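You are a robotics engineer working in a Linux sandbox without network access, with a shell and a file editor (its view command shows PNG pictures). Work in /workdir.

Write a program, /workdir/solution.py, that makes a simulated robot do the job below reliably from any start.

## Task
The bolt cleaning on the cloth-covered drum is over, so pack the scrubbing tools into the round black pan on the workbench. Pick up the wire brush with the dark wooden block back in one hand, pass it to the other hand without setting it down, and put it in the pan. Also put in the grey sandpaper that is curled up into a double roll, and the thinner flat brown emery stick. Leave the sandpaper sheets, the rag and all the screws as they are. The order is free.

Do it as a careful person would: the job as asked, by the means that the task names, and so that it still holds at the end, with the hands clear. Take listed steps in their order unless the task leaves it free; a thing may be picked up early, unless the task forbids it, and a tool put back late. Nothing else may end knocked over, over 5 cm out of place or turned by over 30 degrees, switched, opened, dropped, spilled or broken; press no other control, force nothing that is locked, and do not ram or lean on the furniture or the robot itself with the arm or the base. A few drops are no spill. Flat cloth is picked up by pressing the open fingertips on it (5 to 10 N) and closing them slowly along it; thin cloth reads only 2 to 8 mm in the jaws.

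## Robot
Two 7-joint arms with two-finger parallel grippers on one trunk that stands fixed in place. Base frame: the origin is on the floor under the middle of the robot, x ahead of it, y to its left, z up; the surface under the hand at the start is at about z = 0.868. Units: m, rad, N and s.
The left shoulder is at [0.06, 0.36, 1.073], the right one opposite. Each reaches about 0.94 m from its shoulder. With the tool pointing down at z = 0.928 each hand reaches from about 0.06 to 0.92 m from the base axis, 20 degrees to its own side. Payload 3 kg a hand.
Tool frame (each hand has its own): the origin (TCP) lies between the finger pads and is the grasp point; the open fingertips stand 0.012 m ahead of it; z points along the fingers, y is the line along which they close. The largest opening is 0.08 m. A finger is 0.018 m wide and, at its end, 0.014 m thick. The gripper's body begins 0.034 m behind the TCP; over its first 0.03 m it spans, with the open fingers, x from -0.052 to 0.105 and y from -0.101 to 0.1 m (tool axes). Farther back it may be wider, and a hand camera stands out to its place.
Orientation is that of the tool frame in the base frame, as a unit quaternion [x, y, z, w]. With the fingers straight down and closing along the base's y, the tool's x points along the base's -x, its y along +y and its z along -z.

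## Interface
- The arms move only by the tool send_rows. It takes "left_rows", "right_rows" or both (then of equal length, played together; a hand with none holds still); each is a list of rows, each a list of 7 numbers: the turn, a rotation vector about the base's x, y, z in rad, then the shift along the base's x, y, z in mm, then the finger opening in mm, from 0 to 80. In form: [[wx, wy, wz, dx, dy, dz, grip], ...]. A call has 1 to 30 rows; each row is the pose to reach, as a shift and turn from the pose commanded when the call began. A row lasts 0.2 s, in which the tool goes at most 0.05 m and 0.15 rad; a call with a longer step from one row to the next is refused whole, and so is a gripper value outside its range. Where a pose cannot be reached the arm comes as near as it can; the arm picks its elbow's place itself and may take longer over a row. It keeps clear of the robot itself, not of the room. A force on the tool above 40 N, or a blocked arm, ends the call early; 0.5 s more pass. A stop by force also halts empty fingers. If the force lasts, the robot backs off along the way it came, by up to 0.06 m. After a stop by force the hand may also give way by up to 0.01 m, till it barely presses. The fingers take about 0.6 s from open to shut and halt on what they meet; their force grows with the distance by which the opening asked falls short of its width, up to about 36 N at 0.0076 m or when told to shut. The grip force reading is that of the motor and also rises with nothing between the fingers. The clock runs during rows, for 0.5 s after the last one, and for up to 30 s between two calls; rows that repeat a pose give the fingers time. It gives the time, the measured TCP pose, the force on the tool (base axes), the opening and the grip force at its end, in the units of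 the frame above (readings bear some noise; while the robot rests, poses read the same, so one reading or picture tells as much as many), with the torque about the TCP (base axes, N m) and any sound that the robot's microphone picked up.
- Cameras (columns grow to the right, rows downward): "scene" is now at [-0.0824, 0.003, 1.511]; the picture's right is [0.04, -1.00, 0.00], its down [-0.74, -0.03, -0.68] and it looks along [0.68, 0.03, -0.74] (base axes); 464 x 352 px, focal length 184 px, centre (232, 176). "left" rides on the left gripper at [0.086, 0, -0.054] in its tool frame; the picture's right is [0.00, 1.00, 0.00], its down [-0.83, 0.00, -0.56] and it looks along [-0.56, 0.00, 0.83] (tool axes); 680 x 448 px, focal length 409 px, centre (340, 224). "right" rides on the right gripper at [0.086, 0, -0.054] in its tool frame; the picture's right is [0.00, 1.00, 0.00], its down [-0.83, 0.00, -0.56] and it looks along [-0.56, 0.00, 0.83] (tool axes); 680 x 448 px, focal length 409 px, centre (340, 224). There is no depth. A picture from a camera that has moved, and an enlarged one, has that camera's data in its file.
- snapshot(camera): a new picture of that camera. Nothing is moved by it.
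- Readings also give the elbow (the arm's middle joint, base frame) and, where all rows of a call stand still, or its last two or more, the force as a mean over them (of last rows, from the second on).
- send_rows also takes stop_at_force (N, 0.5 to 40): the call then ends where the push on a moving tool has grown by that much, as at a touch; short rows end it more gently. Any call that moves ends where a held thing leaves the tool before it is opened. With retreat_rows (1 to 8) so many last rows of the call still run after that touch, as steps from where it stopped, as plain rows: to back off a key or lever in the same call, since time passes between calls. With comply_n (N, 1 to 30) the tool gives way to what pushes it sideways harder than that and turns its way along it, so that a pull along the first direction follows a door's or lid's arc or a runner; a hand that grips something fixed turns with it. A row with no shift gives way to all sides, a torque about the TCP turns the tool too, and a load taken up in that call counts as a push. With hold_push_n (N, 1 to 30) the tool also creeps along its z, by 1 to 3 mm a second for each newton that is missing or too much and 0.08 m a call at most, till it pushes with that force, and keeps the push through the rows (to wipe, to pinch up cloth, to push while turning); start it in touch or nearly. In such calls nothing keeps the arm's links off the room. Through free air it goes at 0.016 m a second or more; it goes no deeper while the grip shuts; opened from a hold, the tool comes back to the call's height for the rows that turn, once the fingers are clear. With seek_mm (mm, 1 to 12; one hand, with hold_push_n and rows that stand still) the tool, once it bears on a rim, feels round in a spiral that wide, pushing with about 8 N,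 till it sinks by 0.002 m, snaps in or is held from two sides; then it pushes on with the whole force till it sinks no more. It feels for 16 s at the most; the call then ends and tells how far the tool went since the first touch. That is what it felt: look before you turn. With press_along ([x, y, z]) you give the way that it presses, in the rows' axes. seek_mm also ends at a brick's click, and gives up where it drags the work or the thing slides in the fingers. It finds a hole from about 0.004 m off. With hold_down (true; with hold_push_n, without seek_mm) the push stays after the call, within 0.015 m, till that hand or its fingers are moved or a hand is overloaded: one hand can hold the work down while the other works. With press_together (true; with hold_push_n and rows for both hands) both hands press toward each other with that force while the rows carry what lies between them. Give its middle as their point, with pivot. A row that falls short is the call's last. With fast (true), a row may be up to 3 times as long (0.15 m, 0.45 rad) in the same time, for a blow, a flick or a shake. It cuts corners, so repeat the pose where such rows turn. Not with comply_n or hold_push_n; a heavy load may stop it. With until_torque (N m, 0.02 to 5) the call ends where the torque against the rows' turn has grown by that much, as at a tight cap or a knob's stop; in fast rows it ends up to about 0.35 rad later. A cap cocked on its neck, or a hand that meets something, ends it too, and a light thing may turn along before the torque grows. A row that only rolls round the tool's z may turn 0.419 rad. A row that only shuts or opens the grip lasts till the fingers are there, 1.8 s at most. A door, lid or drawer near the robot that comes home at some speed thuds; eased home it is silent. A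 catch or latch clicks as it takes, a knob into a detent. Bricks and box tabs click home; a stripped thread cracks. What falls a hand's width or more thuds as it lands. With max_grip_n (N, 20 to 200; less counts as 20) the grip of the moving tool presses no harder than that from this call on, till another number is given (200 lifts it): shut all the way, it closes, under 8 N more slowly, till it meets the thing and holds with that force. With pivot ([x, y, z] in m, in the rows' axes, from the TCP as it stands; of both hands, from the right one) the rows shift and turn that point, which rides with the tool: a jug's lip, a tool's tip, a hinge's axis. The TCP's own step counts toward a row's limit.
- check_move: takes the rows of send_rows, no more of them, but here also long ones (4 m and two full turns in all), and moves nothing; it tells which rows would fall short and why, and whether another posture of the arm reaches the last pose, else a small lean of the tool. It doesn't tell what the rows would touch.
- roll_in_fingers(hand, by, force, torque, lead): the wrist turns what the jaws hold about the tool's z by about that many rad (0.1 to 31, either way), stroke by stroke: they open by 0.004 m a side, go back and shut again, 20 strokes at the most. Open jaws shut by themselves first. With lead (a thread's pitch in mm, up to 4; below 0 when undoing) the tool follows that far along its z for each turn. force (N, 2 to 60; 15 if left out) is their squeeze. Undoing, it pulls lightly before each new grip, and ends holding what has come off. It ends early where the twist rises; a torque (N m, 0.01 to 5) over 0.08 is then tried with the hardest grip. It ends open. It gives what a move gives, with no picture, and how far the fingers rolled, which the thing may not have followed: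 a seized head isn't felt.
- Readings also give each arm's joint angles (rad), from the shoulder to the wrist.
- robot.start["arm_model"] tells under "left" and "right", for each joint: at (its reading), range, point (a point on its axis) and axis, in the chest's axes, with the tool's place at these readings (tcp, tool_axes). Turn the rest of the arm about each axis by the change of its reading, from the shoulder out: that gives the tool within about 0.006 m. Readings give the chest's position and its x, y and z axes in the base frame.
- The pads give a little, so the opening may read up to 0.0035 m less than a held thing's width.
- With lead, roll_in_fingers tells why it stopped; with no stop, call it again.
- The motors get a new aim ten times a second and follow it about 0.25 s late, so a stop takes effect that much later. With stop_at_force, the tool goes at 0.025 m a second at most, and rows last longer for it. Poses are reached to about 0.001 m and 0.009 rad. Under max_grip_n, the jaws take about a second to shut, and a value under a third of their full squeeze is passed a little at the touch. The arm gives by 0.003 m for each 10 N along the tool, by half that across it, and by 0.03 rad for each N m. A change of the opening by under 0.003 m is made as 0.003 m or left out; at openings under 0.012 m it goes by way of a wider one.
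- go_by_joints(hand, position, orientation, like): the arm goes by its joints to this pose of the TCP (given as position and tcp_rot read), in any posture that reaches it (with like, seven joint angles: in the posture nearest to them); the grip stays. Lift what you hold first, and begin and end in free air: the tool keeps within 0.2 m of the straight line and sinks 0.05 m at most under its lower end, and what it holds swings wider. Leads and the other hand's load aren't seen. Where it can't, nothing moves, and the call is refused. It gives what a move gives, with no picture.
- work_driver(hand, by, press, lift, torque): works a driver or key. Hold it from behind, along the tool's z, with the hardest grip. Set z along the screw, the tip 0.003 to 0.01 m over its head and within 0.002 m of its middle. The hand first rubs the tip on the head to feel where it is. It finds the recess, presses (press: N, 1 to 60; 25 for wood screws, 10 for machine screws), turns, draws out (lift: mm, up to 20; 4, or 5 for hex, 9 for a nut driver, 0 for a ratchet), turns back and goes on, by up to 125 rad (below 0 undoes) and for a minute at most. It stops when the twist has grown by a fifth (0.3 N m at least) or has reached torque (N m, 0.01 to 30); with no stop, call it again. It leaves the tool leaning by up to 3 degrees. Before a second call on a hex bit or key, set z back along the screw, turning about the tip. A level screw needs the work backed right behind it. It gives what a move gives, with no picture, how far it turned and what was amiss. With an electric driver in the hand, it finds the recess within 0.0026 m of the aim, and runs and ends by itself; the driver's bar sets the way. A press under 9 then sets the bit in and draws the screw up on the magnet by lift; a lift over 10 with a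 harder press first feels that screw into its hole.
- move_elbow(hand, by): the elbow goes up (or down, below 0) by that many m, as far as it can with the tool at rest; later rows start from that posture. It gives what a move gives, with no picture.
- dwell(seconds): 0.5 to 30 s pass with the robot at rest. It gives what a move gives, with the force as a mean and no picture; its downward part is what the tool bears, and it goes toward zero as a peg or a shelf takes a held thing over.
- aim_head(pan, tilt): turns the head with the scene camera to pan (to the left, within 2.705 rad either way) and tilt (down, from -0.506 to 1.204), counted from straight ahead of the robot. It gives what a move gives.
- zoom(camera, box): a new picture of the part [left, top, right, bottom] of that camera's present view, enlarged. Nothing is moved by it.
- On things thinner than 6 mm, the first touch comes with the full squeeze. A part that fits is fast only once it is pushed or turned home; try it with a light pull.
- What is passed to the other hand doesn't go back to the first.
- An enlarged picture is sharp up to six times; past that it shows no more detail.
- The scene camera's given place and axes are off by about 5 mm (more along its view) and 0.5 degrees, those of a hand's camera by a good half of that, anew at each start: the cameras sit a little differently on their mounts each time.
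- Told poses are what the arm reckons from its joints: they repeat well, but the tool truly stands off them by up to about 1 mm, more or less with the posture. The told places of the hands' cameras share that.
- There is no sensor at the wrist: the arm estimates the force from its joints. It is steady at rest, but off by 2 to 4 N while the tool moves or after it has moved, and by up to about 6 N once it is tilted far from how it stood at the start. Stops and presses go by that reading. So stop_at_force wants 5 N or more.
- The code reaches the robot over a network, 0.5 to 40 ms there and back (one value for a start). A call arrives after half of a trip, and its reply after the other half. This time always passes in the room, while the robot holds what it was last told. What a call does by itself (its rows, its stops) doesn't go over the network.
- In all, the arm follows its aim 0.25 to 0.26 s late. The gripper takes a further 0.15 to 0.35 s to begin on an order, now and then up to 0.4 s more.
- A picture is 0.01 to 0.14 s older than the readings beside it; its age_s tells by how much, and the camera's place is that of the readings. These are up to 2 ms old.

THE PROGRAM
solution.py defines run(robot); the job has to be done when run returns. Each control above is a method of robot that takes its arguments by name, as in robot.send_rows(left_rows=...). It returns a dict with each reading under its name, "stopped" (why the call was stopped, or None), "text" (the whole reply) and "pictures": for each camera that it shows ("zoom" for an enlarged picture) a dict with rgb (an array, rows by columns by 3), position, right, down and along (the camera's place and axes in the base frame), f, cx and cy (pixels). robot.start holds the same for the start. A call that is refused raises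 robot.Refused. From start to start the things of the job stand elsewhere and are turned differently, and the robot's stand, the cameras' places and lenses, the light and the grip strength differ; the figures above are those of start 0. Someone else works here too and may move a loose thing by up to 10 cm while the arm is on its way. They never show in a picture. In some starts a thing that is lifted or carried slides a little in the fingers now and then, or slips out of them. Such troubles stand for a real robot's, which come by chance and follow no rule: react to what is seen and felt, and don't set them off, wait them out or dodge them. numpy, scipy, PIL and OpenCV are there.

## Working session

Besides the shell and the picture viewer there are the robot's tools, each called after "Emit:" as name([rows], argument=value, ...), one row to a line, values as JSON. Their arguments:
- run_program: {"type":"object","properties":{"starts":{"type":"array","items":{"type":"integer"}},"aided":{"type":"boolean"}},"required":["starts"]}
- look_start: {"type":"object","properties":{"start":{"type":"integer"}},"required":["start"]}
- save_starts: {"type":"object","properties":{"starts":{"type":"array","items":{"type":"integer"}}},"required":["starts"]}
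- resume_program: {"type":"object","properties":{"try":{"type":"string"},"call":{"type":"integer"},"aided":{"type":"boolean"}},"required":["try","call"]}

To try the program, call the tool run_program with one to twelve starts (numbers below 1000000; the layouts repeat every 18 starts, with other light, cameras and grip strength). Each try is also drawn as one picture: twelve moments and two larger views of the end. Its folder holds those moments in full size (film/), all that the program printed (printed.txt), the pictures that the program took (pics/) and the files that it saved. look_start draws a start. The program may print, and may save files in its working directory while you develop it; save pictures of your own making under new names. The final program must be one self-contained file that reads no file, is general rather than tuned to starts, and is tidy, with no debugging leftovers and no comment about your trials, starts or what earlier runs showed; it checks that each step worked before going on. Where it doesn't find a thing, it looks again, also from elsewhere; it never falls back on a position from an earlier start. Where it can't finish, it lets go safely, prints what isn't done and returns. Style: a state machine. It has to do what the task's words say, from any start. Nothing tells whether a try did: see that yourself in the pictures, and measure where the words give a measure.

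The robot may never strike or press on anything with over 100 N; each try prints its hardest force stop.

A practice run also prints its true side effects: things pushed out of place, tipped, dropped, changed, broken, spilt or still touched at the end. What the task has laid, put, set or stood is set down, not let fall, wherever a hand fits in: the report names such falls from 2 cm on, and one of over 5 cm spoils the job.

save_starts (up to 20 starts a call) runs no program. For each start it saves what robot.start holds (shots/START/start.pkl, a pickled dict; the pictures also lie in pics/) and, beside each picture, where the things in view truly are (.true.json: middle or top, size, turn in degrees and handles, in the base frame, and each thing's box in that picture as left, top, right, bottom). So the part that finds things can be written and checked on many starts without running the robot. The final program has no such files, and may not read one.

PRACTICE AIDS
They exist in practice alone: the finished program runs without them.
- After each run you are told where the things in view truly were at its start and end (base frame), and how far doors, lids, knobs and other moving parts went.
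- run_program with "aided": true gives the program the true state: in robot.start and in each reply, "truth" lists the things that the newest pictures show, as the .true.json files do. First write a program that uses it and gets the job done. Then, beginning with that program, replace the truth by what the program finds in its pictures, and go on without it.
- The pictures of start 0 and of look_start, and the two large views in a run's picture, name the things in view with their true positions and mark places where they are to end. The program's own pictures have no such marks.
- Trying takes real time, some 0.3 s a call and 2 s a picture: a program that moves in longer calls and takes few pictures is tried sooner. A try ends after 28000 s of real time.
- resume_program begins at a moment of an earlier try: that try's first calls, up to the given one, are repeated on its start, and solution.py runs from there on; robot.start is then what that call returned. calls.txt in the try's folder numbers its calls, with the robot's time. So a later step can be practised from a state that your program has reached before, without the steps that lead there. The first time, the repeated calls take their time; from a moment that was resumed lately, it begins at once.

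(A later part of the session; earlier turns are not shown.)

```bash
cd /workdir && cat dev/p4_arms.py; cat build.sh; cat dev/mkdrop.sh
```

```text
# ---------------------------------------------------------------- the arms

FAST, CAREFUL, SLOW, CREEP = 0.045, 0.025, 0.005, 0.002
TURN_PER_ROW = 0.13
ROWS_PER_CALL = 30
ANYWHERE_NEAR = np.inf
FREE_AIR_Z = TRAVEL_Z + 0.05


class Trouble(Exception):
    """A step did not go as planned."""


class OutOfReach(Trouble):
    """An arm could not follow its route."""


def swing_and_yaw(hand, pose):
    """A tool's lean from straight down, and its yaw, unwrapped within the last joint's range."""
    z = pose[:3, 2]
    swing = unit(np.cross(-UP, z)) * np.arccos(np.clip(-z[2], -1, 1))
    x = Rotation.from_rotvec(-swing).apply(pose[:3, 0])
    expected = azimuth(hand, pose[:2, 3]) + SIDE[hand] * posture(hand, pose)[1]
    return swing, expected + wrap(np.arctan2(-x[1], -x[0]) - expected)


def steps_between(hand, start, end, stride):
    (swing0, yaw0), (swing1, yaw1) = swing_and_yaw(hand, start), swing_and_yaw(hand, end)
    shift = end[:3, 3] - start[:3, 3]
    turn = np.linalg.norm(swing1 - swing0) + abs(yaw1 - yaw0)
    count = int(np.ceil(max(np.linalg.norm(shift) / stride, turn / TURN_PER_ROW, 1e-3)))
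    part = np.arange(1, count + 1) / count
    swings = Rotation.from_rotvec(swing0 + part[:, None] * (swing1 - swing0)).as_matrix()
    return list(make_pose(start[:3, 3] + part[:, None] * shift,
                          swings @ tool_rotation(yaw0 + part * (yaw1 - yaw0))))


class Arms:
    """Moves the hands to absolute poses and watches what they hold."""

    def __init__(self, robot):
        self.robot = robot
        self.reading = robot.start
        self.aim = {hand: self.pose(hand) for hand in HANDS}
        self.opening = dict.fromkeys(HANDS, MAX_OPENING)
        self.holds = {}

    def pose(self, hand):
        rotation = Rotation.from_quat(self.reading[f"{hand}_tcp_rot"]).as_matrix()
        return make_pose(self.reading[f"{hand}_position"], rotation)

    def gap(self, hand):
        return self.reading[f"{hand}_finger_gap"]

    def grips(self, hand, kind):
        return kind.held_gap[0] < self.gap(hand) < kind.held_gap[1] and self.reading[f"{hand}_grip_force"] > 4

    def _row(self, hand, pose):
        aim = self.aim[hand]
        turn = Rotation.from_matrix(pose[:3, :3] @ aim[:3, :3].T).as_rotvec()
        return [float(value) for value in (*turn, *(pose[:3, 3] - aim[:3, 3]) * 1000, self.opening[hand] * 1000)]

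    def _send(self, steps, **options):
        rows = {f"{hand}_rows": [self._row(hand, pose) for pose in poses] for hand, poses in steps.items()}
        self.reading = self.robot.send_rows(**rows, **options)
        stopped = self.reading["stopped"]
        for hand, poses in steps.items():
            reached = self.pose(hand)
            distance, angle = difference(reached, poses[-1])
            if stopped or distance > 0.005 or angle > 0.03:
                self.aim[hand] = reached
            else:
                self.aim[hand] = make_pose(0.7 * poses[-1][:3, 3] + 0.3 * reached[:3, 3], poses[-1][:3, :3])
        self._check_holds()
        return stopped

    def _check_holds(self):
        for hand, hold in self.holds.items():
            if not self.grips(hand, hold.kind):
                raise Trouble(f"the {hold.kind.name} left the {hand} hand")

    def _follow(self, routes, stride, **options):
        steps = {hand: [pose for start, end in zip([self.aim[hand], *route], route)
                        for pose in steps_between(hand, start, end, stride)] for hand, route in routes.items()}
        count = max(len(poses) for poses in steps.values())
        for first in range(0, count, ROWS_PER_CALL):
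            indices = range(first, min(first + ROWS_PER_CALL, count))
            stopped = self._send({hand: [poses[min(i, len(poses) - 1)] for i in indices]
                                  for hand, poses in steps.items()}, **options)
            if stopped:
                return stopped
        return None

    def _shortfall(self, routes, tolerance):
        """The first hand that is not at its route's end, or None."""
        for hand, route in routes.items():
            distance, angle = difference(self.pose(hand), route[-1])
            if distance > tolerance or angle > 10 * tolerance:
                return hand
        return None

    def move(self, routes, stride=None, tolerance=0.008):
        """Take each hand of routes through its poses; raises Trouble if one does not get there."""
        stride = stride or (CAREFUL if self.holds else FAST)
        stopped = self._follow(routes, stride)
        if stopped:
            raise Trouble(stopped)
        hand = self._shortfall(routes, tolerance)
        if hand:
            raise OutOfReach(f"the {hand} hand fell short of its aim")

    def raise_elbow(self, hand):
        """Bring an elbow that has drifted sideways back up, where the arm has most room to move."""
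        if elbow_swivel(hand, self.pose(hand), self.reading[f"{hand}_elbow"]) > 0.35:
            self.reading = self.robot.move_elbow(hand=hand, by=0.3)
            self.aim[hand] = self.pose(hand)

    def is_wound(self, hand):
        """Row by row the upper arm turns about itself, until the elbow would swing outward."""
        return abs(self.reading[f"{hand}_joint angles"][2]) > 0.35

    def go_upright(self, hand, position):
        """Take an empty hand, fingers down, to a position with the arm in an upright plane."""
        pose, turn = make_pose(position, tool_rotation(0.0)), -float(azimuth(hand, position))
        if self.aim[hand][2, 3] < FREE_AIR_Z - 0.005:
            self.move({hand: [at_height(self.aim[hand], FREE_AIR_Z)]}, CAREFUL, ANYWHERE_NEAR)
        try:
            self.reading = self.robot.go_by_joints(hand=hand, position=pose[:3, 3].tolist(), orientation=[0, 1, 0, 0],
                                                   like=[turn, 0.2, 0, 1.6, 0, 1.35, turn])
        except self.robot.Refused:
            self.move({hand: [pose]}, tolerance=ANYWHERE_NEAR)
            self.raise_elbow(hand)
        self.aim[hand] = self.pose(hand)
        self._check_holds()

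    def feel(self, hand, pose, force=5, stride=CREEP):
        """Go towards pose until something is touched; tells whether it was."""
        return bool(self._follow({hand: [pose]}, stride, stop_at_force=force))

    def route_over(self, hand, *poses):
        """A route through the poses that crosses above everything on the drum and the bench."""
        ends = (self.aim[hand], *poses)
        lifted = [at_height(pose, max(pose[2, 3], TRAVEL_Z)) for pose in ends]
        return (lifted if self.aim[hand][2, 3] < TRAVEL_Z - 0.005 else lifted[1:]) + (
            [poses[-1]] if poses[-1][2, 3] < TRAVEL_Z - 1e-6 else [])

    def withdraw(self, hand):
        """Leave the work: straight up from a low pose, straight back from a level one."""
        aim = self.aim[hand]
        if aim[2, 3] < TRAVEL_Z - 0.005:
            self.move({hand: [at_height(aim, TRAVEL_Z)]}, CAREFUL, tolerance=0.03)
        elif abs(aim[2, 2]) < 0.3:
            self.move({hand: [backed_off(aim, 0.06)]}, CAREFUL, tolerance=0.06)

    def set_opening(self, hand, opening, **options):
        self.opening[hand] = min(opening, MAX_OPENING)
        self._send({hand: [self.aim[hand]]}, **options)

    def shut(self, hand, kind):
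        """Shut the fingers; tells whether the thing is between them."""
        self.set_opening(hand, 0, max_grip_n=kind.squeeze)
        self._send({hand: [self.aim[hand]] * 2})
        return self.grips(hand, kind)

    def take_over(self, hold):
        """Shut one hand on what the other holds, and open that one if it worked; tells whether it did."""
        given = self.holds.pop(OTHER[hold.hand])
        if not self.shut(hold.hand, hold.kind):
            self.holds[given.hand] = given
            return False
        self.holds[hold.hand] = hold
        self.set_opening(given.hand, MAX_OPENING)
        return True

    def release(self, hand, opening):
        self.holds.pop(hand, None)
        self.set_opening(hand, opening)


#!/bin/bash
cd /workdir/dev
case $1 in
 truth) cat p0_head.py p1_geo.py p3_plan.py p4_arms.py p5_job.py hook_log.py hook_truth.py;;
 dev) cat p0_head.py p1_geo.py p2_vision.py p3_plan.py p4_arms.py p5_job.py hook_log.py ${2:+$2};;
 final) cat p0_head.py p1_geo.py p2_vision.py p3_plan.py p4_arms.py p5_job.py;;
esac > ../solution.py
python3 -m py_compile ../solution.py
#!/bin/bash
cd /workdir; sed "s/@DROP@/$1/" dev/hook_drop.py > dev/hook_tmp.py; ./build.sh dev hook_tmp.py
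```

```bash
cd /workdir && cat dev/p5_job.py
```

```text
# ---------------------------------------------------------------- the job

TROUBLES_PER_HOLD = 3
TROUBLES_PER_THING = 10
TROUBLES_IN_ALL = 50
MAX_CORRECTIONS = 5
GRASPS_BEFORE_NUDGE = 2
HOVER_HEIGHT = 0.06
PARKING_X, PARKING_Z = 0.68, BENCH_Z + 0.29
CLOTH_FOLLOWS = 0.4
SEARCH_PLACES = lattice([0.35, 0.55, 0.75, 0.95], [-0.12, -0.42, 0.18], [0])[:, :2]
DRAWS_TOWARDS_ROBOT = {STICK: (0.025, 0.055, -0.03, 0.0), ROLL: (0.0, 0.03, -0.03)}
HIGHEST_RELEASE = {STICK: 0.016, ROLL: 0.016, BRUSH: 0.028}


class State(Enum):
    SURVEY = auto()
    CHOOSE = auto()
    NUDGE = auto()
    APPROACH = auto()
    GRASP = auto()
    LIFT = auto()
    SHOW = auto()
    PASS = auto()
    CARRY = auto()
    FIND_PAN = auto()
    SET_DOWN = auto()
    INSPECT = auto()
    RECOVER = auto()
    PUT_BACK = auto()
    FINISH = auto()
    END = auto()


@dataclass
class Trip:
    """What is known about one thing's way from where it was grasped to the pan."""
    origin: Spot
    meeting: Meeting = None
    placing: Placing = None
    pan_seen: bool = False
    troubles: int = 0


def tool_yaw(hand, pose):
    return swing_and_yaw(hand, pose)[1]


class Job:
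    """The state machine. Each state's method returns the next state or raises Trouble."""

    def __init__(self, robot):
        self.robot = robot
        self.arms = Arms(robot)
        self.eyes = Eyes(robot, self.arms)
        self.scene = Scene()
        self.view = None
        self.kind = None
        self.grasp = None
        self.trip = None
        self.receiver = None
        self.crossing = None
        self.last_places = {}
        self.failed_grasps = {kind: [] for kind in KINDS}
        self.packed = set()
        self.unconfirmed = set()
        self.troubles = Counter()

    def run(self):
        state = State.SURVEY
        while state is not State.END and sum(self.troubles.values()) < TROUBLES_IN_ALL:
            state = self.step(state)
        self.report()

    def step(self, state):
        handlers = {
            State.SURVEY: self.survey, State.CHOOSE: self.choose, State.NUDGE: self.nudge,
            State.APPROACH: self.approach, State.GRASP: self.take, State.LIFT: self.lift,
            State.SHOW: self.show, State.PASS: self.pass_over, State.CARRY: self.carry,
            State.FIND_PAN: self.find_pan, State.SET_DOWN: self.set_down, State.INSPECT: self.inspect,
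            State.RECOVER: self.recover, State.PUT_BACK: self.put_back, State.FINISH: self.finish,
        }
        try:
            return handlers[state]()
        except (Trouble, self.robot.Refused) as trouble:
            print(f"{state.name.lower()}: {trouble}")
            self.troubles[self.kind] += 1
            if self.arms.holds:
                self.trip.troubles += 1
            if state is State.GRASP or state is State.APPROACH and isinstance(trouble, OutOfReach):
                self.failed_grasps[self.kind].append(self.grasp)
            return State.RECOVER

    # ---- what the states share

    @property
    def hold(self):
        return next(iter(self.arms.holds.values()))

    def must_pass(self, kind):
        return kind is BRUSH and self.receiver is None

    def is_done(self, kind):
        """A thing that fell into the pan is still to be taken up and set down."""
        return kind in self.packed and self.scene.in_pan(kind)

    def given_up(self, kind):
        return self.troubles[kind] >= TROUBLES_PER_THING

    def park(self, hand):
        """Take a hand just past the outermost thing on its side; farther out the room may not be free."""
        outermost = max((SIDE[hand] * xy[1] for xy in self.last_places.values()), default=0)
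        position = np.array([PARKING_X, SIDE[hand] * np.clip(outermost + 0.28, 0.38, 0.56), PARKING_Z])
        if np.linalg.norm(self.arms.aim[hand][:3, 3] - position) > 0.07:
            self.arms.go_upright(hand, position)

    def go(self, hand, *poses, tolerance=0.008):
        """Move one hand over the things, the other one out of its way first."""
        self.park(OTHER[hand])
        self.arms.move({hand: self.arms.route_over(hand, *poses)}, tolerance=tolerance)

    def look(self, hand, picture=None):
        """Update the scene from the hand's camera; returns what was seen."""
        self.view = self.eyes.view(hand, picture)
        found = self.eyes.find(self.view, {kind: self.scene.spots.get(kind) for kind in (PAN, self.kind)})
        self.scene.update(found)
        self.last_places.update({kind: spot.xy for kind, spot in found.items()})
        self.unconfirmed -= set(found)
        return set(found)

    def look_at(self, xy, distance, hand=None, yaw=None):
        """Look down on xy with the given hand, the one that holds something or else the nearer one."""
        nearer_first = sorted(HANDS, key=lambda side: np.linalg.norm(xy - SHOULDER[side][:2]))
        for hand in [hand] if hand else list(self.arms.holds) or nearer_first:
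            wanted_yaw = tool_yaw(hand, self.arms.aim[hand]) if yaw is None else yaw
            pose = plan_view(hand, np.array([*xy, CLOTH_Z]), distance, wanted_yaw)
            if pose is not None:
                if hand in self.arms.holds:
                    pose = carrying_pose(self.hold, pose)
                else:
                    self.arms.opening[hand] = MAX_OPENING
                self.go(hand, pose, tolerance=ANYWHERE_NEAR)
                return self.look(hand)
        return set()

    def search(self, kind):
        """Look around, outward from its last place or from among the other things; tells whether it was seen."""
        places = SEARCH_PLACES
        if self.last_places:
            last = self.last_places.get(kind, np.mean(list(self.last_places.values()), axis=0))
            ring = last + 0.13 * heading(np.radians([180, 0, -90, 90]))
            places = (last, *ring, *sorted(places, key=lambda xy: np.linalg.norm(xy - last)))
        return any(kind in self.look_at(xy, 0.36)
                   or kind in self.eyes.glimpses and kind in self.look_at(self.eyes.glimpses[kind], 0.32)
                   for xy in places)

    def locate(self, kind):
        """Tells whether the thing's place is known, after a search if need be."""
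        if self.given_up(kind):
            return False
        if kind in self.scene.spots or self.search(kind):
            return True
        self.troubles[kind] += TROUBLES_PER_THING // 2
        return False

    def expect(self, kind, seen):
        if kind not in seen:
            del self.scene.spots[kind]
            raise Trouble(f"the {kind.name} is not where it was seen")

    def hands_for(self, kind):
        """Once passed, the brush does not go back to the first hand."""
        return [self.receiver] if kind is BRUSH and self.receiver else HANDS

    def grasp_for(self, kind, litter=None):
        return plan_grasp(self.scene.spots[kind], self.scene, self.hands_for(kind), self.must_pass(kind), litter,
                          self.failed_grasps[kind])

    def nudge_for(self, kind):
        return plan_nudge(self.scene.spots[kind], self.scene, self.hands_for(kind))

    def let_go(self, hold):
        """Open the fingers just clear of the thing, note where it should now lie, and rise."""
        pose = self.arms.pose(hold.hand) @ hold.pose
        self.arms.release(hold.hand, self.arms.gap(hold.hand) + 0.014)
        self.scene.update({hold.kind: spot_of(hold.kind, pose, bristles=hold.bristles)})
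        self.last_places[hold.kind] = pose[:2, 3]
        self.unconfirmed.add(hold.kind)
        self.arms.withdraw(hold.hand)

    # ---- the states

    def survey(self):
        for hand in HANDS:
            self.look(hand, self.robot.start["pictures"][hand])
        for kind in (PAN, *KINDS):
            self.locate(kind)
        return State.CHOOSE

    def choose(self):
        """Pick the next thing, and free it first if it lies where no hand can take it."""
        for hand in filter(self.arms.is_wound, HANDS):
            self.park(hand)
        if not self.locate(PAN):
            return State.FINISH
        if self.crossing is None and BRUSH in self.scene.spots:
            self.crossing = plan_crossing(self.scene)
        for kind in KINDS:
            if not self.is_done(kind) and self.locate(kind):
                self.kind, self.grasp = kind, self.grasp_for(kind)
                stuck = self.grasp is None or len(self.failed_grasps[kind]) >= GRASPS_BEFORE_NUDGE
                if stuck and self.nudge_for(kind) is not None:
                    return State.NUDGE
                if self.grasp is not None:
                    return State.APPROACH
        return State.FINISH

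    def nudge(self):
        """Push the thing away from the pan's wall, and look where it has gone."""
        kind = self.kind
        self.troubles[kind] += 1
        self.failed_grasps[kind].clear()
        self.expect(kind, self.look_at(self.scene.spots[kind].xy, 0.28))
        nudge = self.nudge_for(kind)
        if nudge is not None:
            hand = nudge.hand
            self.arms.set_opening(hand, nudge.opening)
            self.go(hand, raised(nudge.pose, HOVER_HEIGHT))
            if not self.arms.feel(hand, nudge.pose, force=6, stride=SLOW):
                self.arms.feel(hand, shifted(nudge.pose, nudge.shift), force=8, stride=SLOW)
                self.arms.move({hand: [shifted(self.arms.aim[hand], -NUDGE_RUN_UP * unit(nudge.shift))]})
            self.look_at(self.scene.spots[kind].xy + nudge.shift, 0.28, hand)
        return State.CHOOSE

    def approach(self):
        """Come down to the thing in stages, until two looks in a row agree on its place."""
        kind, hand = self.kind, self.grasp.hold.hand
        self.expect(kind, self.look_at(self.scene.spots[kind].xy, 0.26, hand, tool_yaw(hand, self.grasp.pose)))
        for _ in range(MAX_CORRECTIONS):
            before, grasp = self.scene.spots[kind], self.grasp_for(kind, clutter(self.view))
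            if grasp is None:
                raise Trouble(f"there is no room to grasp the {kind.name}")
            self.grasp, hand = grasp, grasp.hold.hand
            self.arms.opening[hand] = grasp.opening
            self.go(hand, raised(grasp.pose, HOVER_HEIGHT))
            self.expect(kind, self.look(hand))
            now = self.scene.spots[kind]
            if now.is_near(before, 0.008, 0.1):
                now = replace(before, xy=now.xy, yaw=before.yaw + wrap(now.yaw - before.yaw, np.pi))
                self.grasp = replace(grasp, pose=now.pose @ np.linalg.inv(before.pose) @ grasp.pose)
                return State.GRASP
        raise Trouble(f"the {kind.name} does not stay in place")

    def take(self):
        """Sink round the thing and shut the fingers. If they are stopped early, it may lie on something."""
        kind, grasp, hand = self.kind, self.grasp, self.grasp.hold.hand
        if self.arms.feel(hand, raised(grasp.pose, grasp.headroom + 0.005), force=8, stride=SLOW):
            self.arms.move({hand: [raised(self.arms.aim[hand], 0.002)]})
        else:
            self.arms.feel(hand, raised(grasp.pose, grasp.headroom), force=8)
            if grasp.headroom > 0.001:
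                self.arms.set_opening(hand, narrow_opening(kind), max_grip_n=kind.squeeze)
                self.arms.feel(hand, grasp.pose, force=8, stride=CREEP / 2)
        if not self.arms.shut(hand, kind):
            raise Trouble(f"the fingers missed the {kind.name}")
        self.arms.holds[hand] = grasp.hold
        self.trip = Trip(self.scene.spots.pop(kind))
        self.packed.discard(kind)
        self.failed_grasps[kind].clear()
        return State.LIFT

    def lift(self):
        hold = self.hold
        if hold.kind is not BRUSH and lies_on_cloth(self.view, self.trip.origin):
            self.free_from_cloth(hold, self.view)
        else:
            self.arms.move({hold.hand: [raised(self.arms.aim[hold.hand], 0.03)]}, stride=2 * SLOW)
        self.arms.withdraw(hold.hand)
        return State.SHOW if hold.kind is BRUSH else State.CARRY

    def free_from_cloth(self, hold, view_before):
        """Grit catches in the cloth, so a rod is drawn lengthwise until it comes up alone."""
        origin, pose = self.trip.origin, self.arms.aim[hold.hand]
        view_before.hide(transform(origin.pose, held_solids(hold)[0]), margin=10)
        towards_robot = heading(origin.yaw) * -np.sign(heading(origin.yaw) @ origin.xy)
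        for draw in DRAWS_TOWARDS_ROBOT[hold.kind]:
            drawn = raised(shifted(pose, draw * towards_robot), 0.012)
            if draw == 0 or is_clear(hold, drawn, self.scene):
                low = at_height(self.arms.aim[hold.hand], min(self.arms.aim[hold.hand][2, 3], pose[2, 3] + 0.004))
                self.arms.move({hold.hand: [low, drawn]}, stride=SLOW)
                self.arms.move({hold.hand: [raised(drawn, 0.035)]}, stride=2 * SLOW)
                if cloth_change(view_before, self.eyes.view(hold.hand), origin.xy) < CLOTH_FOLLOWS:
                    return
                print(f"lift: the cloth moved with the {hold.kind.name}")

    def show(self):
        """Show the brush to the other hand's camera, to see how it lies in the fingers."""
        hold, trip, watcher = self.hold, self.trip, OTHER[self.hold.hand]
        if trip.meeting is None:
            holds = [hold, plan_receiving(hold, self.scene, {})[0] or hold] if self.must_pass(BRUSH) else [hold]
            trip.meeting = plan_meeting(holds, trip.origin.xy if self.crossing is None else self.crossing)
        if trip.meeting is None:
            raise Trouble("the hands cannot meet")
        self.arms.opening[watcher] = MAX_OPENING
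        self.arms.move({hold.hand: [trip.meeting.showing(hold)], watcher: [trip.meeting.watching(watcher)]},
                       tolerance=0.03)
        self.arms.holds[hold.hand] = self.eyes.measure_brush(hold)
        return State.PASS if self.must_pass(BRUSH) else State.CARRY

    def pass_over(self):
        """The other hand takes the brush from the opposite side, and the first one lets go."""
        given, meeting = self.hold, self.trip.meeting
        giver, receiver = given.hand, OTHER[given.hand]
        taken = plan_receiving(given, self.scene, {})[0]
        if taken is None:
            raise Trouble("the other hand finds no hold on the brush")
        pose = meeting.passing(taken)
        self.arms.move({giver: [meeting.passing(given)], receiver: [backed_off(pose, 0.10)]})
        self.arms.move({receiver: [backed_off(pose, 0.05)]})
        if self.arms.feel(receiver, pose, force=8, stride=SLOW):
            raise Trouble("the receiving hand met something")
        if not self.arms.take_over(taken):
            raise Trouble("the receiving hand missed the brush")
        self.receiver = receiver
        self.arms.move({giver: [backed_off(self.arms.aim[giver], 0.07), meeting.watching(giver)]}, tolerance=0.03)
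        return State.SHOW

    def carry(self):
        """Bring the thing, low over drum and bench, above its place, and see that the pan is under it."""
        hold, trip = self.hold, self.trip
        trip.placing = self.place_in_pan()
        above = carrying_pose(hold, trip.placing.pose)
        self.go(hold.hand, *self.turning_place(hold, above), above, tolerance=0.015)
        view = self.eyes.view(hold.hand)
        if pan_offset(view, self.scene.pan) > (0.016 if trip.pan_seen else 0.008):
            if trip.pan_seen:
                raise Trouble("the pan is not under the hand")
            return State.FIND_PAN
        if hold.kind is not BRUSH:
            self.arms.holds[hold.hand] = self.eyes.measure_rod(hold, view)
            if self.hold is not hold:
                trip.placing = self.place_in_pan()
        return State.SET_DOWN

    def place_in_pan(self):
        placing = plan_placing(self.hold, self.scene, self.arms.aim[self.hold.hand])
        if not np.isfinite(placing.cost):
            raise Trouble(f"there is no place in reach for the {self.kind.name}")
        return placing

    def turning_place(self, hold, above):
        """A waypoint over the crossing, if it is on the way and in reach: there the thing is already
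        turned as it is to lie, and from there it passes over the bench rather than the floor."""
        xy = self.arms.aim[hold.hand][:2, 3]
        if self.crossing is None or np.linalg.norm(xy - self.scene.pan) < np.linalg.norm(xy - self.crossing):
            return []
        poses = (shifted(above, self.crossing - [back, 0] - (above @ hold.pose)[:2, 3]) for back in (0, 0.03, 0.06))
        return [pose for pose in poses if strain(hold.hand, pose) < 2][:1]

    def find_pan(self):
        """Look at the pan and what is in it from higher up."""
        if PAN not in self.look_at(self.scene.pan, 0.30) and not self.search(PAN):
            del self.scene.spots[PAN]
            return State.PUT_BACK
        self.trip.pan_seen = True
        return State.CARRY

    def set_down(self):
        hold, placing = self.hold, self.trip.placing
        above = carrying_pose(hold, placing.pose)
        self.arms.move({hold.hand: [above, raised(above, -0.015)]}, tolerance=0.015)
        if not self.arms.feel(hold.hand, raised(placing.pose, 0.008), force=6, stride=SLOW):
            last_height = -placing.floor_gap - 0.004 if hold.kind is BRUSH else 0.001
            self.arms.feel(hold.hand, raised(placing.pose, last_height))
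        height = self.arms.pose(hold.hand)[2, 3] - placing.pose[2, 3] + placing.floor_gap
        if height > max(HIGHEST_RELEASE[hold.kind], placing.floor_gap + 0.004):
            raise Trouble(f"the {hold.kind.name} was stopped {height:.3f} m above the pan's floor")
        self.packed.add(hold.kind)
        self.let_go(hold)
        return State.INSPECT

    def inspect(self):
        """See that the thing lies in the pan, from another side too if need be."""
        hand = min(HANDS, key=lambda side: np.linalg.norm(self.arms.aim[side][:2, 3] - self.scene.pan))
        yaw = tool_yaw(hand, self.arms.aim[hand])
        if not any(self.kind in self.look_at(self.scene.pan, distance, hand, yaw + turn)
                   for distance, turn in ((0.28, 0), (0.34, np.pi / 2))):
            self.search(self.kind)
        return State.CHOOSE

    def recover(self):
        """Free the hands from whatever they met and go on with what is still held."""
        for hand, hold in list(self.arms.holds.items()):
            if not self.arms.grips(hand, hold.kind):
                del self.arms.holds[hand]
                self.last_places[hold.kind] = self.arms.pose(hand)[:2, 3]
        for hand in HANDS:
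            if hand not in self.arms.holds and self.arms.opening[hand] == 0:
                self.arms.set_opening(hand, max(self.kind.width, self.arms.gap(hand)) + 0.014)
        for hand in sorted(HANDS, key=lambda side: side in self.arms.holds):
            self.arms.withdraw(hand)
            self.arms.raise_elbow(hand)
        if not self.arms.holds:
            return State.CHOOSE
        if self.trip.troubles >= TROUBLES_PER_HOLD or PAN not in self.scene.spots:
            return State.PUT_BACK
        return State.SHOW if self.kind is BRUSH else State.FIND_PAN

    def put_back(self):
        """Set the held thing down where it was taken from or, if that keeps failing, right below."""
        hold = self.hold
        turns = make_pose([0, 0, 0], turn_about("z", [0, np.pi]))
        poses = self.trip.origin.pose @ turns @ np.linalg.inv(hold.pose)
        pose = poses[np.argmin(strain(hold.hand, poses))]
        if self.trip.troubles < TROUBLES_PER_HOLD + 2:
            self.go(hold.hand, carrying_pose(hold, pose), tolerance=ANYWHERE_NEAR)
        self.arms.feel(hold.hand, at_height(self.arms.aim[hold.hand], pose[2, 3]), force=8, stride=SLOW)
        self.let_go(hold)
        return State.CHOOSE

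    def finish(self):
        for hand in HANDS:
            self.park(hand)
        return State.END

    def report(self):
        for kind in KINDS:
            if not self.scene.in_pan(kind):
                print(f"Not done: the {kind.name} is not in the pan.")
            elif kind not in self.packed:
                print(f"Not done: the {kind.name} fell into the pan and could not be taken up and set down.")
            elif kind in self.unconfirmed:
                print(f"Not confirmed: the {kind.name} was set down in the pan but not seen there.")
            else:
                print(f"The {kind.name} is in the pan.")
        if self.receiver is None:
            print("Not done: the wire brush was not passed to the other hand.")


def run(robot):
    Job(robot).run()
```

```bash
cd /workdir && cat dev/hook_drop.py && cat dev/hook_log.py && dev/mkdrop.sh "[('b','rows',4,85)]"
```

```text
# development only: opens the fingers once during a carry
DROP=@DROP@
class DropSpy(Spy):
    def __init__(s,r):
        Spy.__init__(s,r); s.rng=np.random.default_rng(int(np.asarray(r.start['pictures']['left']['rgb']).sum()))
        name,s.when,lo,hi=DROP[s.rng.integers(len(DROP))]; s.victim={'s':STICK,'r':ROLL,'b':BRUSH}[name]; s.value=s.rng.uniform(lo,hi); s.rows=0
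    def send_rows(s,**k):
        a=s.job.arms
        for h,hold in a.holds.items():
            rows=k.get(h+'_rows')
            if hold.kind is s.victim and rows:
                for i,row in enumerate(rows):
                    s.rows+=1; p=a.aim[h][:3,3]+np.array(row[3:6])/1000
                    if (s.rows>s.value if s.when=='rows' else s.state is State.CARRY and np.linalg.norm(p[:2]-s.job.scene.pan)<s.value):
                        s.victim=None; log('INJECT drop',hold.kind.name,s.state.name,'at',np.round(p-[*s.job.scene.pan,BENCH_Z],3))
                        Spy.send_rows(s,**{n:(v[:i+1] if n.endswith('rows') else v) for n,v in k.items()})
                        Spy.send_rows(s,**{h+'_rows':[[0]*6+[min(a.gap(h)*1000+12,80)]]*2})
                        return dict(Spy.send_rows(s,**{h+'_rows':[[0]*7]*8}),stopped='the held thing left the tool')
        return Spy.send_rows(s,**k)
def run(robot):
    spy=DropSpy(robot); job=DevJob(spy); spy.job=job
    try: job.run()
    except Exception: log(_tb.format_exc()); raise


# ================= development hooks
import pickle as _pk, builtins as _bi, json as _js, traceback as _tb
_LOG=open('log.txt','w')
def log(*a): _bi.print(*a,file=_LOG,flush=True)
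def print(*a): log('PRINT',*a); _bi.print(*a)
NAMES={ROLL:'curled sandpaper roll',STICK:'rolled emery stick',BRUSH:'wire brush',PAN:'black drain pan'}
class Spy:
    def __init__(s,r):
        s.cloth=0.885; s.r=r; s.start=r.start; s.Refused=r.Refused; s.truth={}; s.n=0; s.calls=0; s.job=None; s.state=None; s.seen=set(); s.note(r.start)
    def note(s,rep):
        s.seen=set()
        for t in rep.get('truth',[]):
            if t['name']=='printed cover cloth':
                if abs(t['top_z']-getattr(s,'cloth',0.885))>0.003: log('   CLOTH top',t['top_z']); s.cloth=t['top_z']
            if t['name'] in NAMES.values():
                s.seen.add(t['name']); o=s.truth.get(t['name']); s.truth[t['name']]=t
                held=[h for h in (s.job.arms.holds.values() if s.job else []) if NAMES[h.kind]==t['name']]
                if held and 'left_position' in rep:
                    h=held[-1]; P=make_pose(rep[h.hand+'_position'],Rotation.from_quat(rep[h.hand+'_tcp_rot']).as_matrix())
                    e=P[:3,:3].T@(np.array(t['centre'])-P[:3,3])-h.pose[:3,3]
                    T=P@h.pose; log('      inhand',h.hand,np.round(e*1000),'tilt',t['tilt'],'dyaw %.0f'%wrap(t['yaw']-np.degrees(np.arctan2(T[1,0],T[0,0])),180),'tall %.0f'%(1000*np.diff(t['foot_top_z'])[0]))
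                elif not held and o and (np.linalg.norm(np.subtract(o['centre'],t['centre']))>0.003 or abs(wrap(o['yaw']-t['yaw'],360))>3):
                    log('   MOVED',t['name'],o['centre'],o['yaw'],'->',t['centre'],t['yaw'],'tilt',t['tilt'])
    def send_rows(s,**k):
        s.calls+=1; r=s.r.send_rows(**k)
        for h in HANDS:
            if h+'_rows' in k:
                log(f"  #{s.calls} t{r['time']:.1f} {h[0]} n{len(k[h+'_rows'])}",r[h+'_position'],'q',np.round(r[h+'_joint angles'],1).tolist(),'F',r[h+'_ft_force'],'gap',r[h+'_finger_gap'],r[h+'_grip_force'],('STOP '+r['stopped'][:150]) if r['stopped'] else '')
        extra=[l for l in r['text'].split('\n') if not l.startswith(('left_','right_','time','chest','head pan','left joints','right joints','stopped'))]
        if extra: log('      TEXT',extra)
        s.note(r); return r
    def __getattr__(s,name):
        f=getattr(s.r,name)
        def g(**k):
            s.calls+=1; r=f(**k); s.note(r)
            if name in('move_elbow','go_by_joints'): log(f'  #{s.calls} t{r["time"]:.1f}',name,k['hand'],np.round(k.get('position',0),2),np.round(s.job.arms.reading[k['hand']+'_joint angles'],2).tolist(),'->',np.round(r[k['hand']+'_joint angles'],2).tolist(),r['stopped'],[l for l in r['text'].split('\n') if not l.startswith(('left','right','time','chest','head'))])
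            if name=='snapshot': s.save(r,k)
            return r
        return g
    def save(s,r,k):
                pic=dict(r['pictures'][k['camera']]); s.n+=1; a=s.job.arms
                fn=f"v{s.n:02d}_{s.state.name}_{k['camera'][0]}"; cv2.imwrite(fn+'.png',pic.pop('rgb')[...,::-1]); log(f'  #{s.calls} PIC',fn)
                _pk.dump(dict(pic=pic,hand=k['camera'],truth={n:dict(t,fresh=n in s.seen) for n,t in s.truth.items()},all=r.get('truth'),reading={x:y for x,y in a.reading.items() if x not in('pictures','truth','arm_model','text')},
                    holds={h:(o.kind.name,o.pose,int(o.bristles)) for h,o in a.holds.items()},kind=s.job.kind and s.job.kind.name),open(fn+'.pkl','wb'))
class DevJob(Job):
    def step(s,state):
        s.trace(state); return Job.step(s,state)
    def look(s,hand,picture=None):
        if picture: s.robot.save(s.robot.start,dict(camera=hand))
        r=Job.look(s,hand,picture)
        for k in r:
            p=s.scene.spots[k]; t=s.robot.truth.get(NAMES[k])
            log('    SEE',k.name,np.round(p.xy,4),'yaw %.0f b %d'%(np.degrees(p.yaw),p.bristles),('err %s'%np.round((p.xy-t['centre'][:2])*1000)) if t else '')
        return r
    def trace(s,state):
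        s.robot.state=state; log('STATE',state.name,s.kind and s.kind.name)
        if state is State.GRASP:
            g=s.grasp; log('   grasp',g.hold.hand,np.round(g.pose[:3,3],4),'along %.0f pitch %.0f sign %d open %.0f cost %.1f lean %.0f head %.1f'%(g.hold.along*1000,np.degrees(g.hold.pitch),g.hold.sign,g.opening*1000,g.cost,np.degrees(np.arcsin(g.pose[2,1])),g.headroom*1000))
        if state is State.SET_DOWN:
            p=s.trip.placing; log('   placing',np.round(p.pose[:3,3],4),'roll %.0f gap %.0f cost %.1f'%(np.degrees(np.arcsin(p.pose[2,1])),p.floor_gap*1000,p.cost))
def cloth_change(*a,_f=cloth_change):
    r=_f(*a); log('    GROUND %.2f'%r); return r
def lies_on_cloth(*a,_f=lies_on_cloth):
    r=_f(*a); log('    ONCLOTH',r); return r
def pan_offset(view,xy,_f=pan_offset):
    m=fit(view,PARTS[PAN],make_pose([*xy,PAN_RIM_Z]),(0.005,0.005,0)); log('    PANCHECK %.2f %.2f'%(m.score,m.share),np.round((m.pose[:2,3]-xy)*1000)); return _f(view,xy)
def plan_nudge(*a,_f=plan_nudge):
    r=_f(*a); log('    NUDGE',np.round(a[0].local(a[1].pan)*1000),r and (r.hand,np.round(r.shift*1000),r.opening,np.round(r.pose[:3,2],2))); return r
def is_believable(m,p,k,_f=is_believable):
    r=_f(m,p,k)
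    if m.score>0.42 and m.share>0.15: log('      match',p.kind.name,np.round(p.xy,3),'b',int(p.bristles),'RIM' if p.base>0.9 else '','%.2f %.2f ->'%(m.score,m.share),r)
    return r
def _wrapm(name):
    f=getattr(Eyes,name)
    def g(s,h,*a):
        r=f(s,h,*a); D=np.linalg.inv(h.pose)@r.pose; log('    MEASURE',h.kind.name,'same' if r is h else '',np.round(D[:3,3]*1000),'%.0f'%np.degrees(np.arctan2(D[0,2],D[0,0]))); return r
    setattr(Eyes,name,g)
_wrapm('measure_brush'); _wrapm('measure_rod')
def run(robot):
    spy=Spy(robot); job=DevJob(spy); spy.job=job
    try: job.run()
    except Exception: log(_tb.format_exc()); raise
    for n,t in spy.truth.items(): log('END',n,t['centre'],t['yaw'],t['tilt'],t['foot_top_z'])
```

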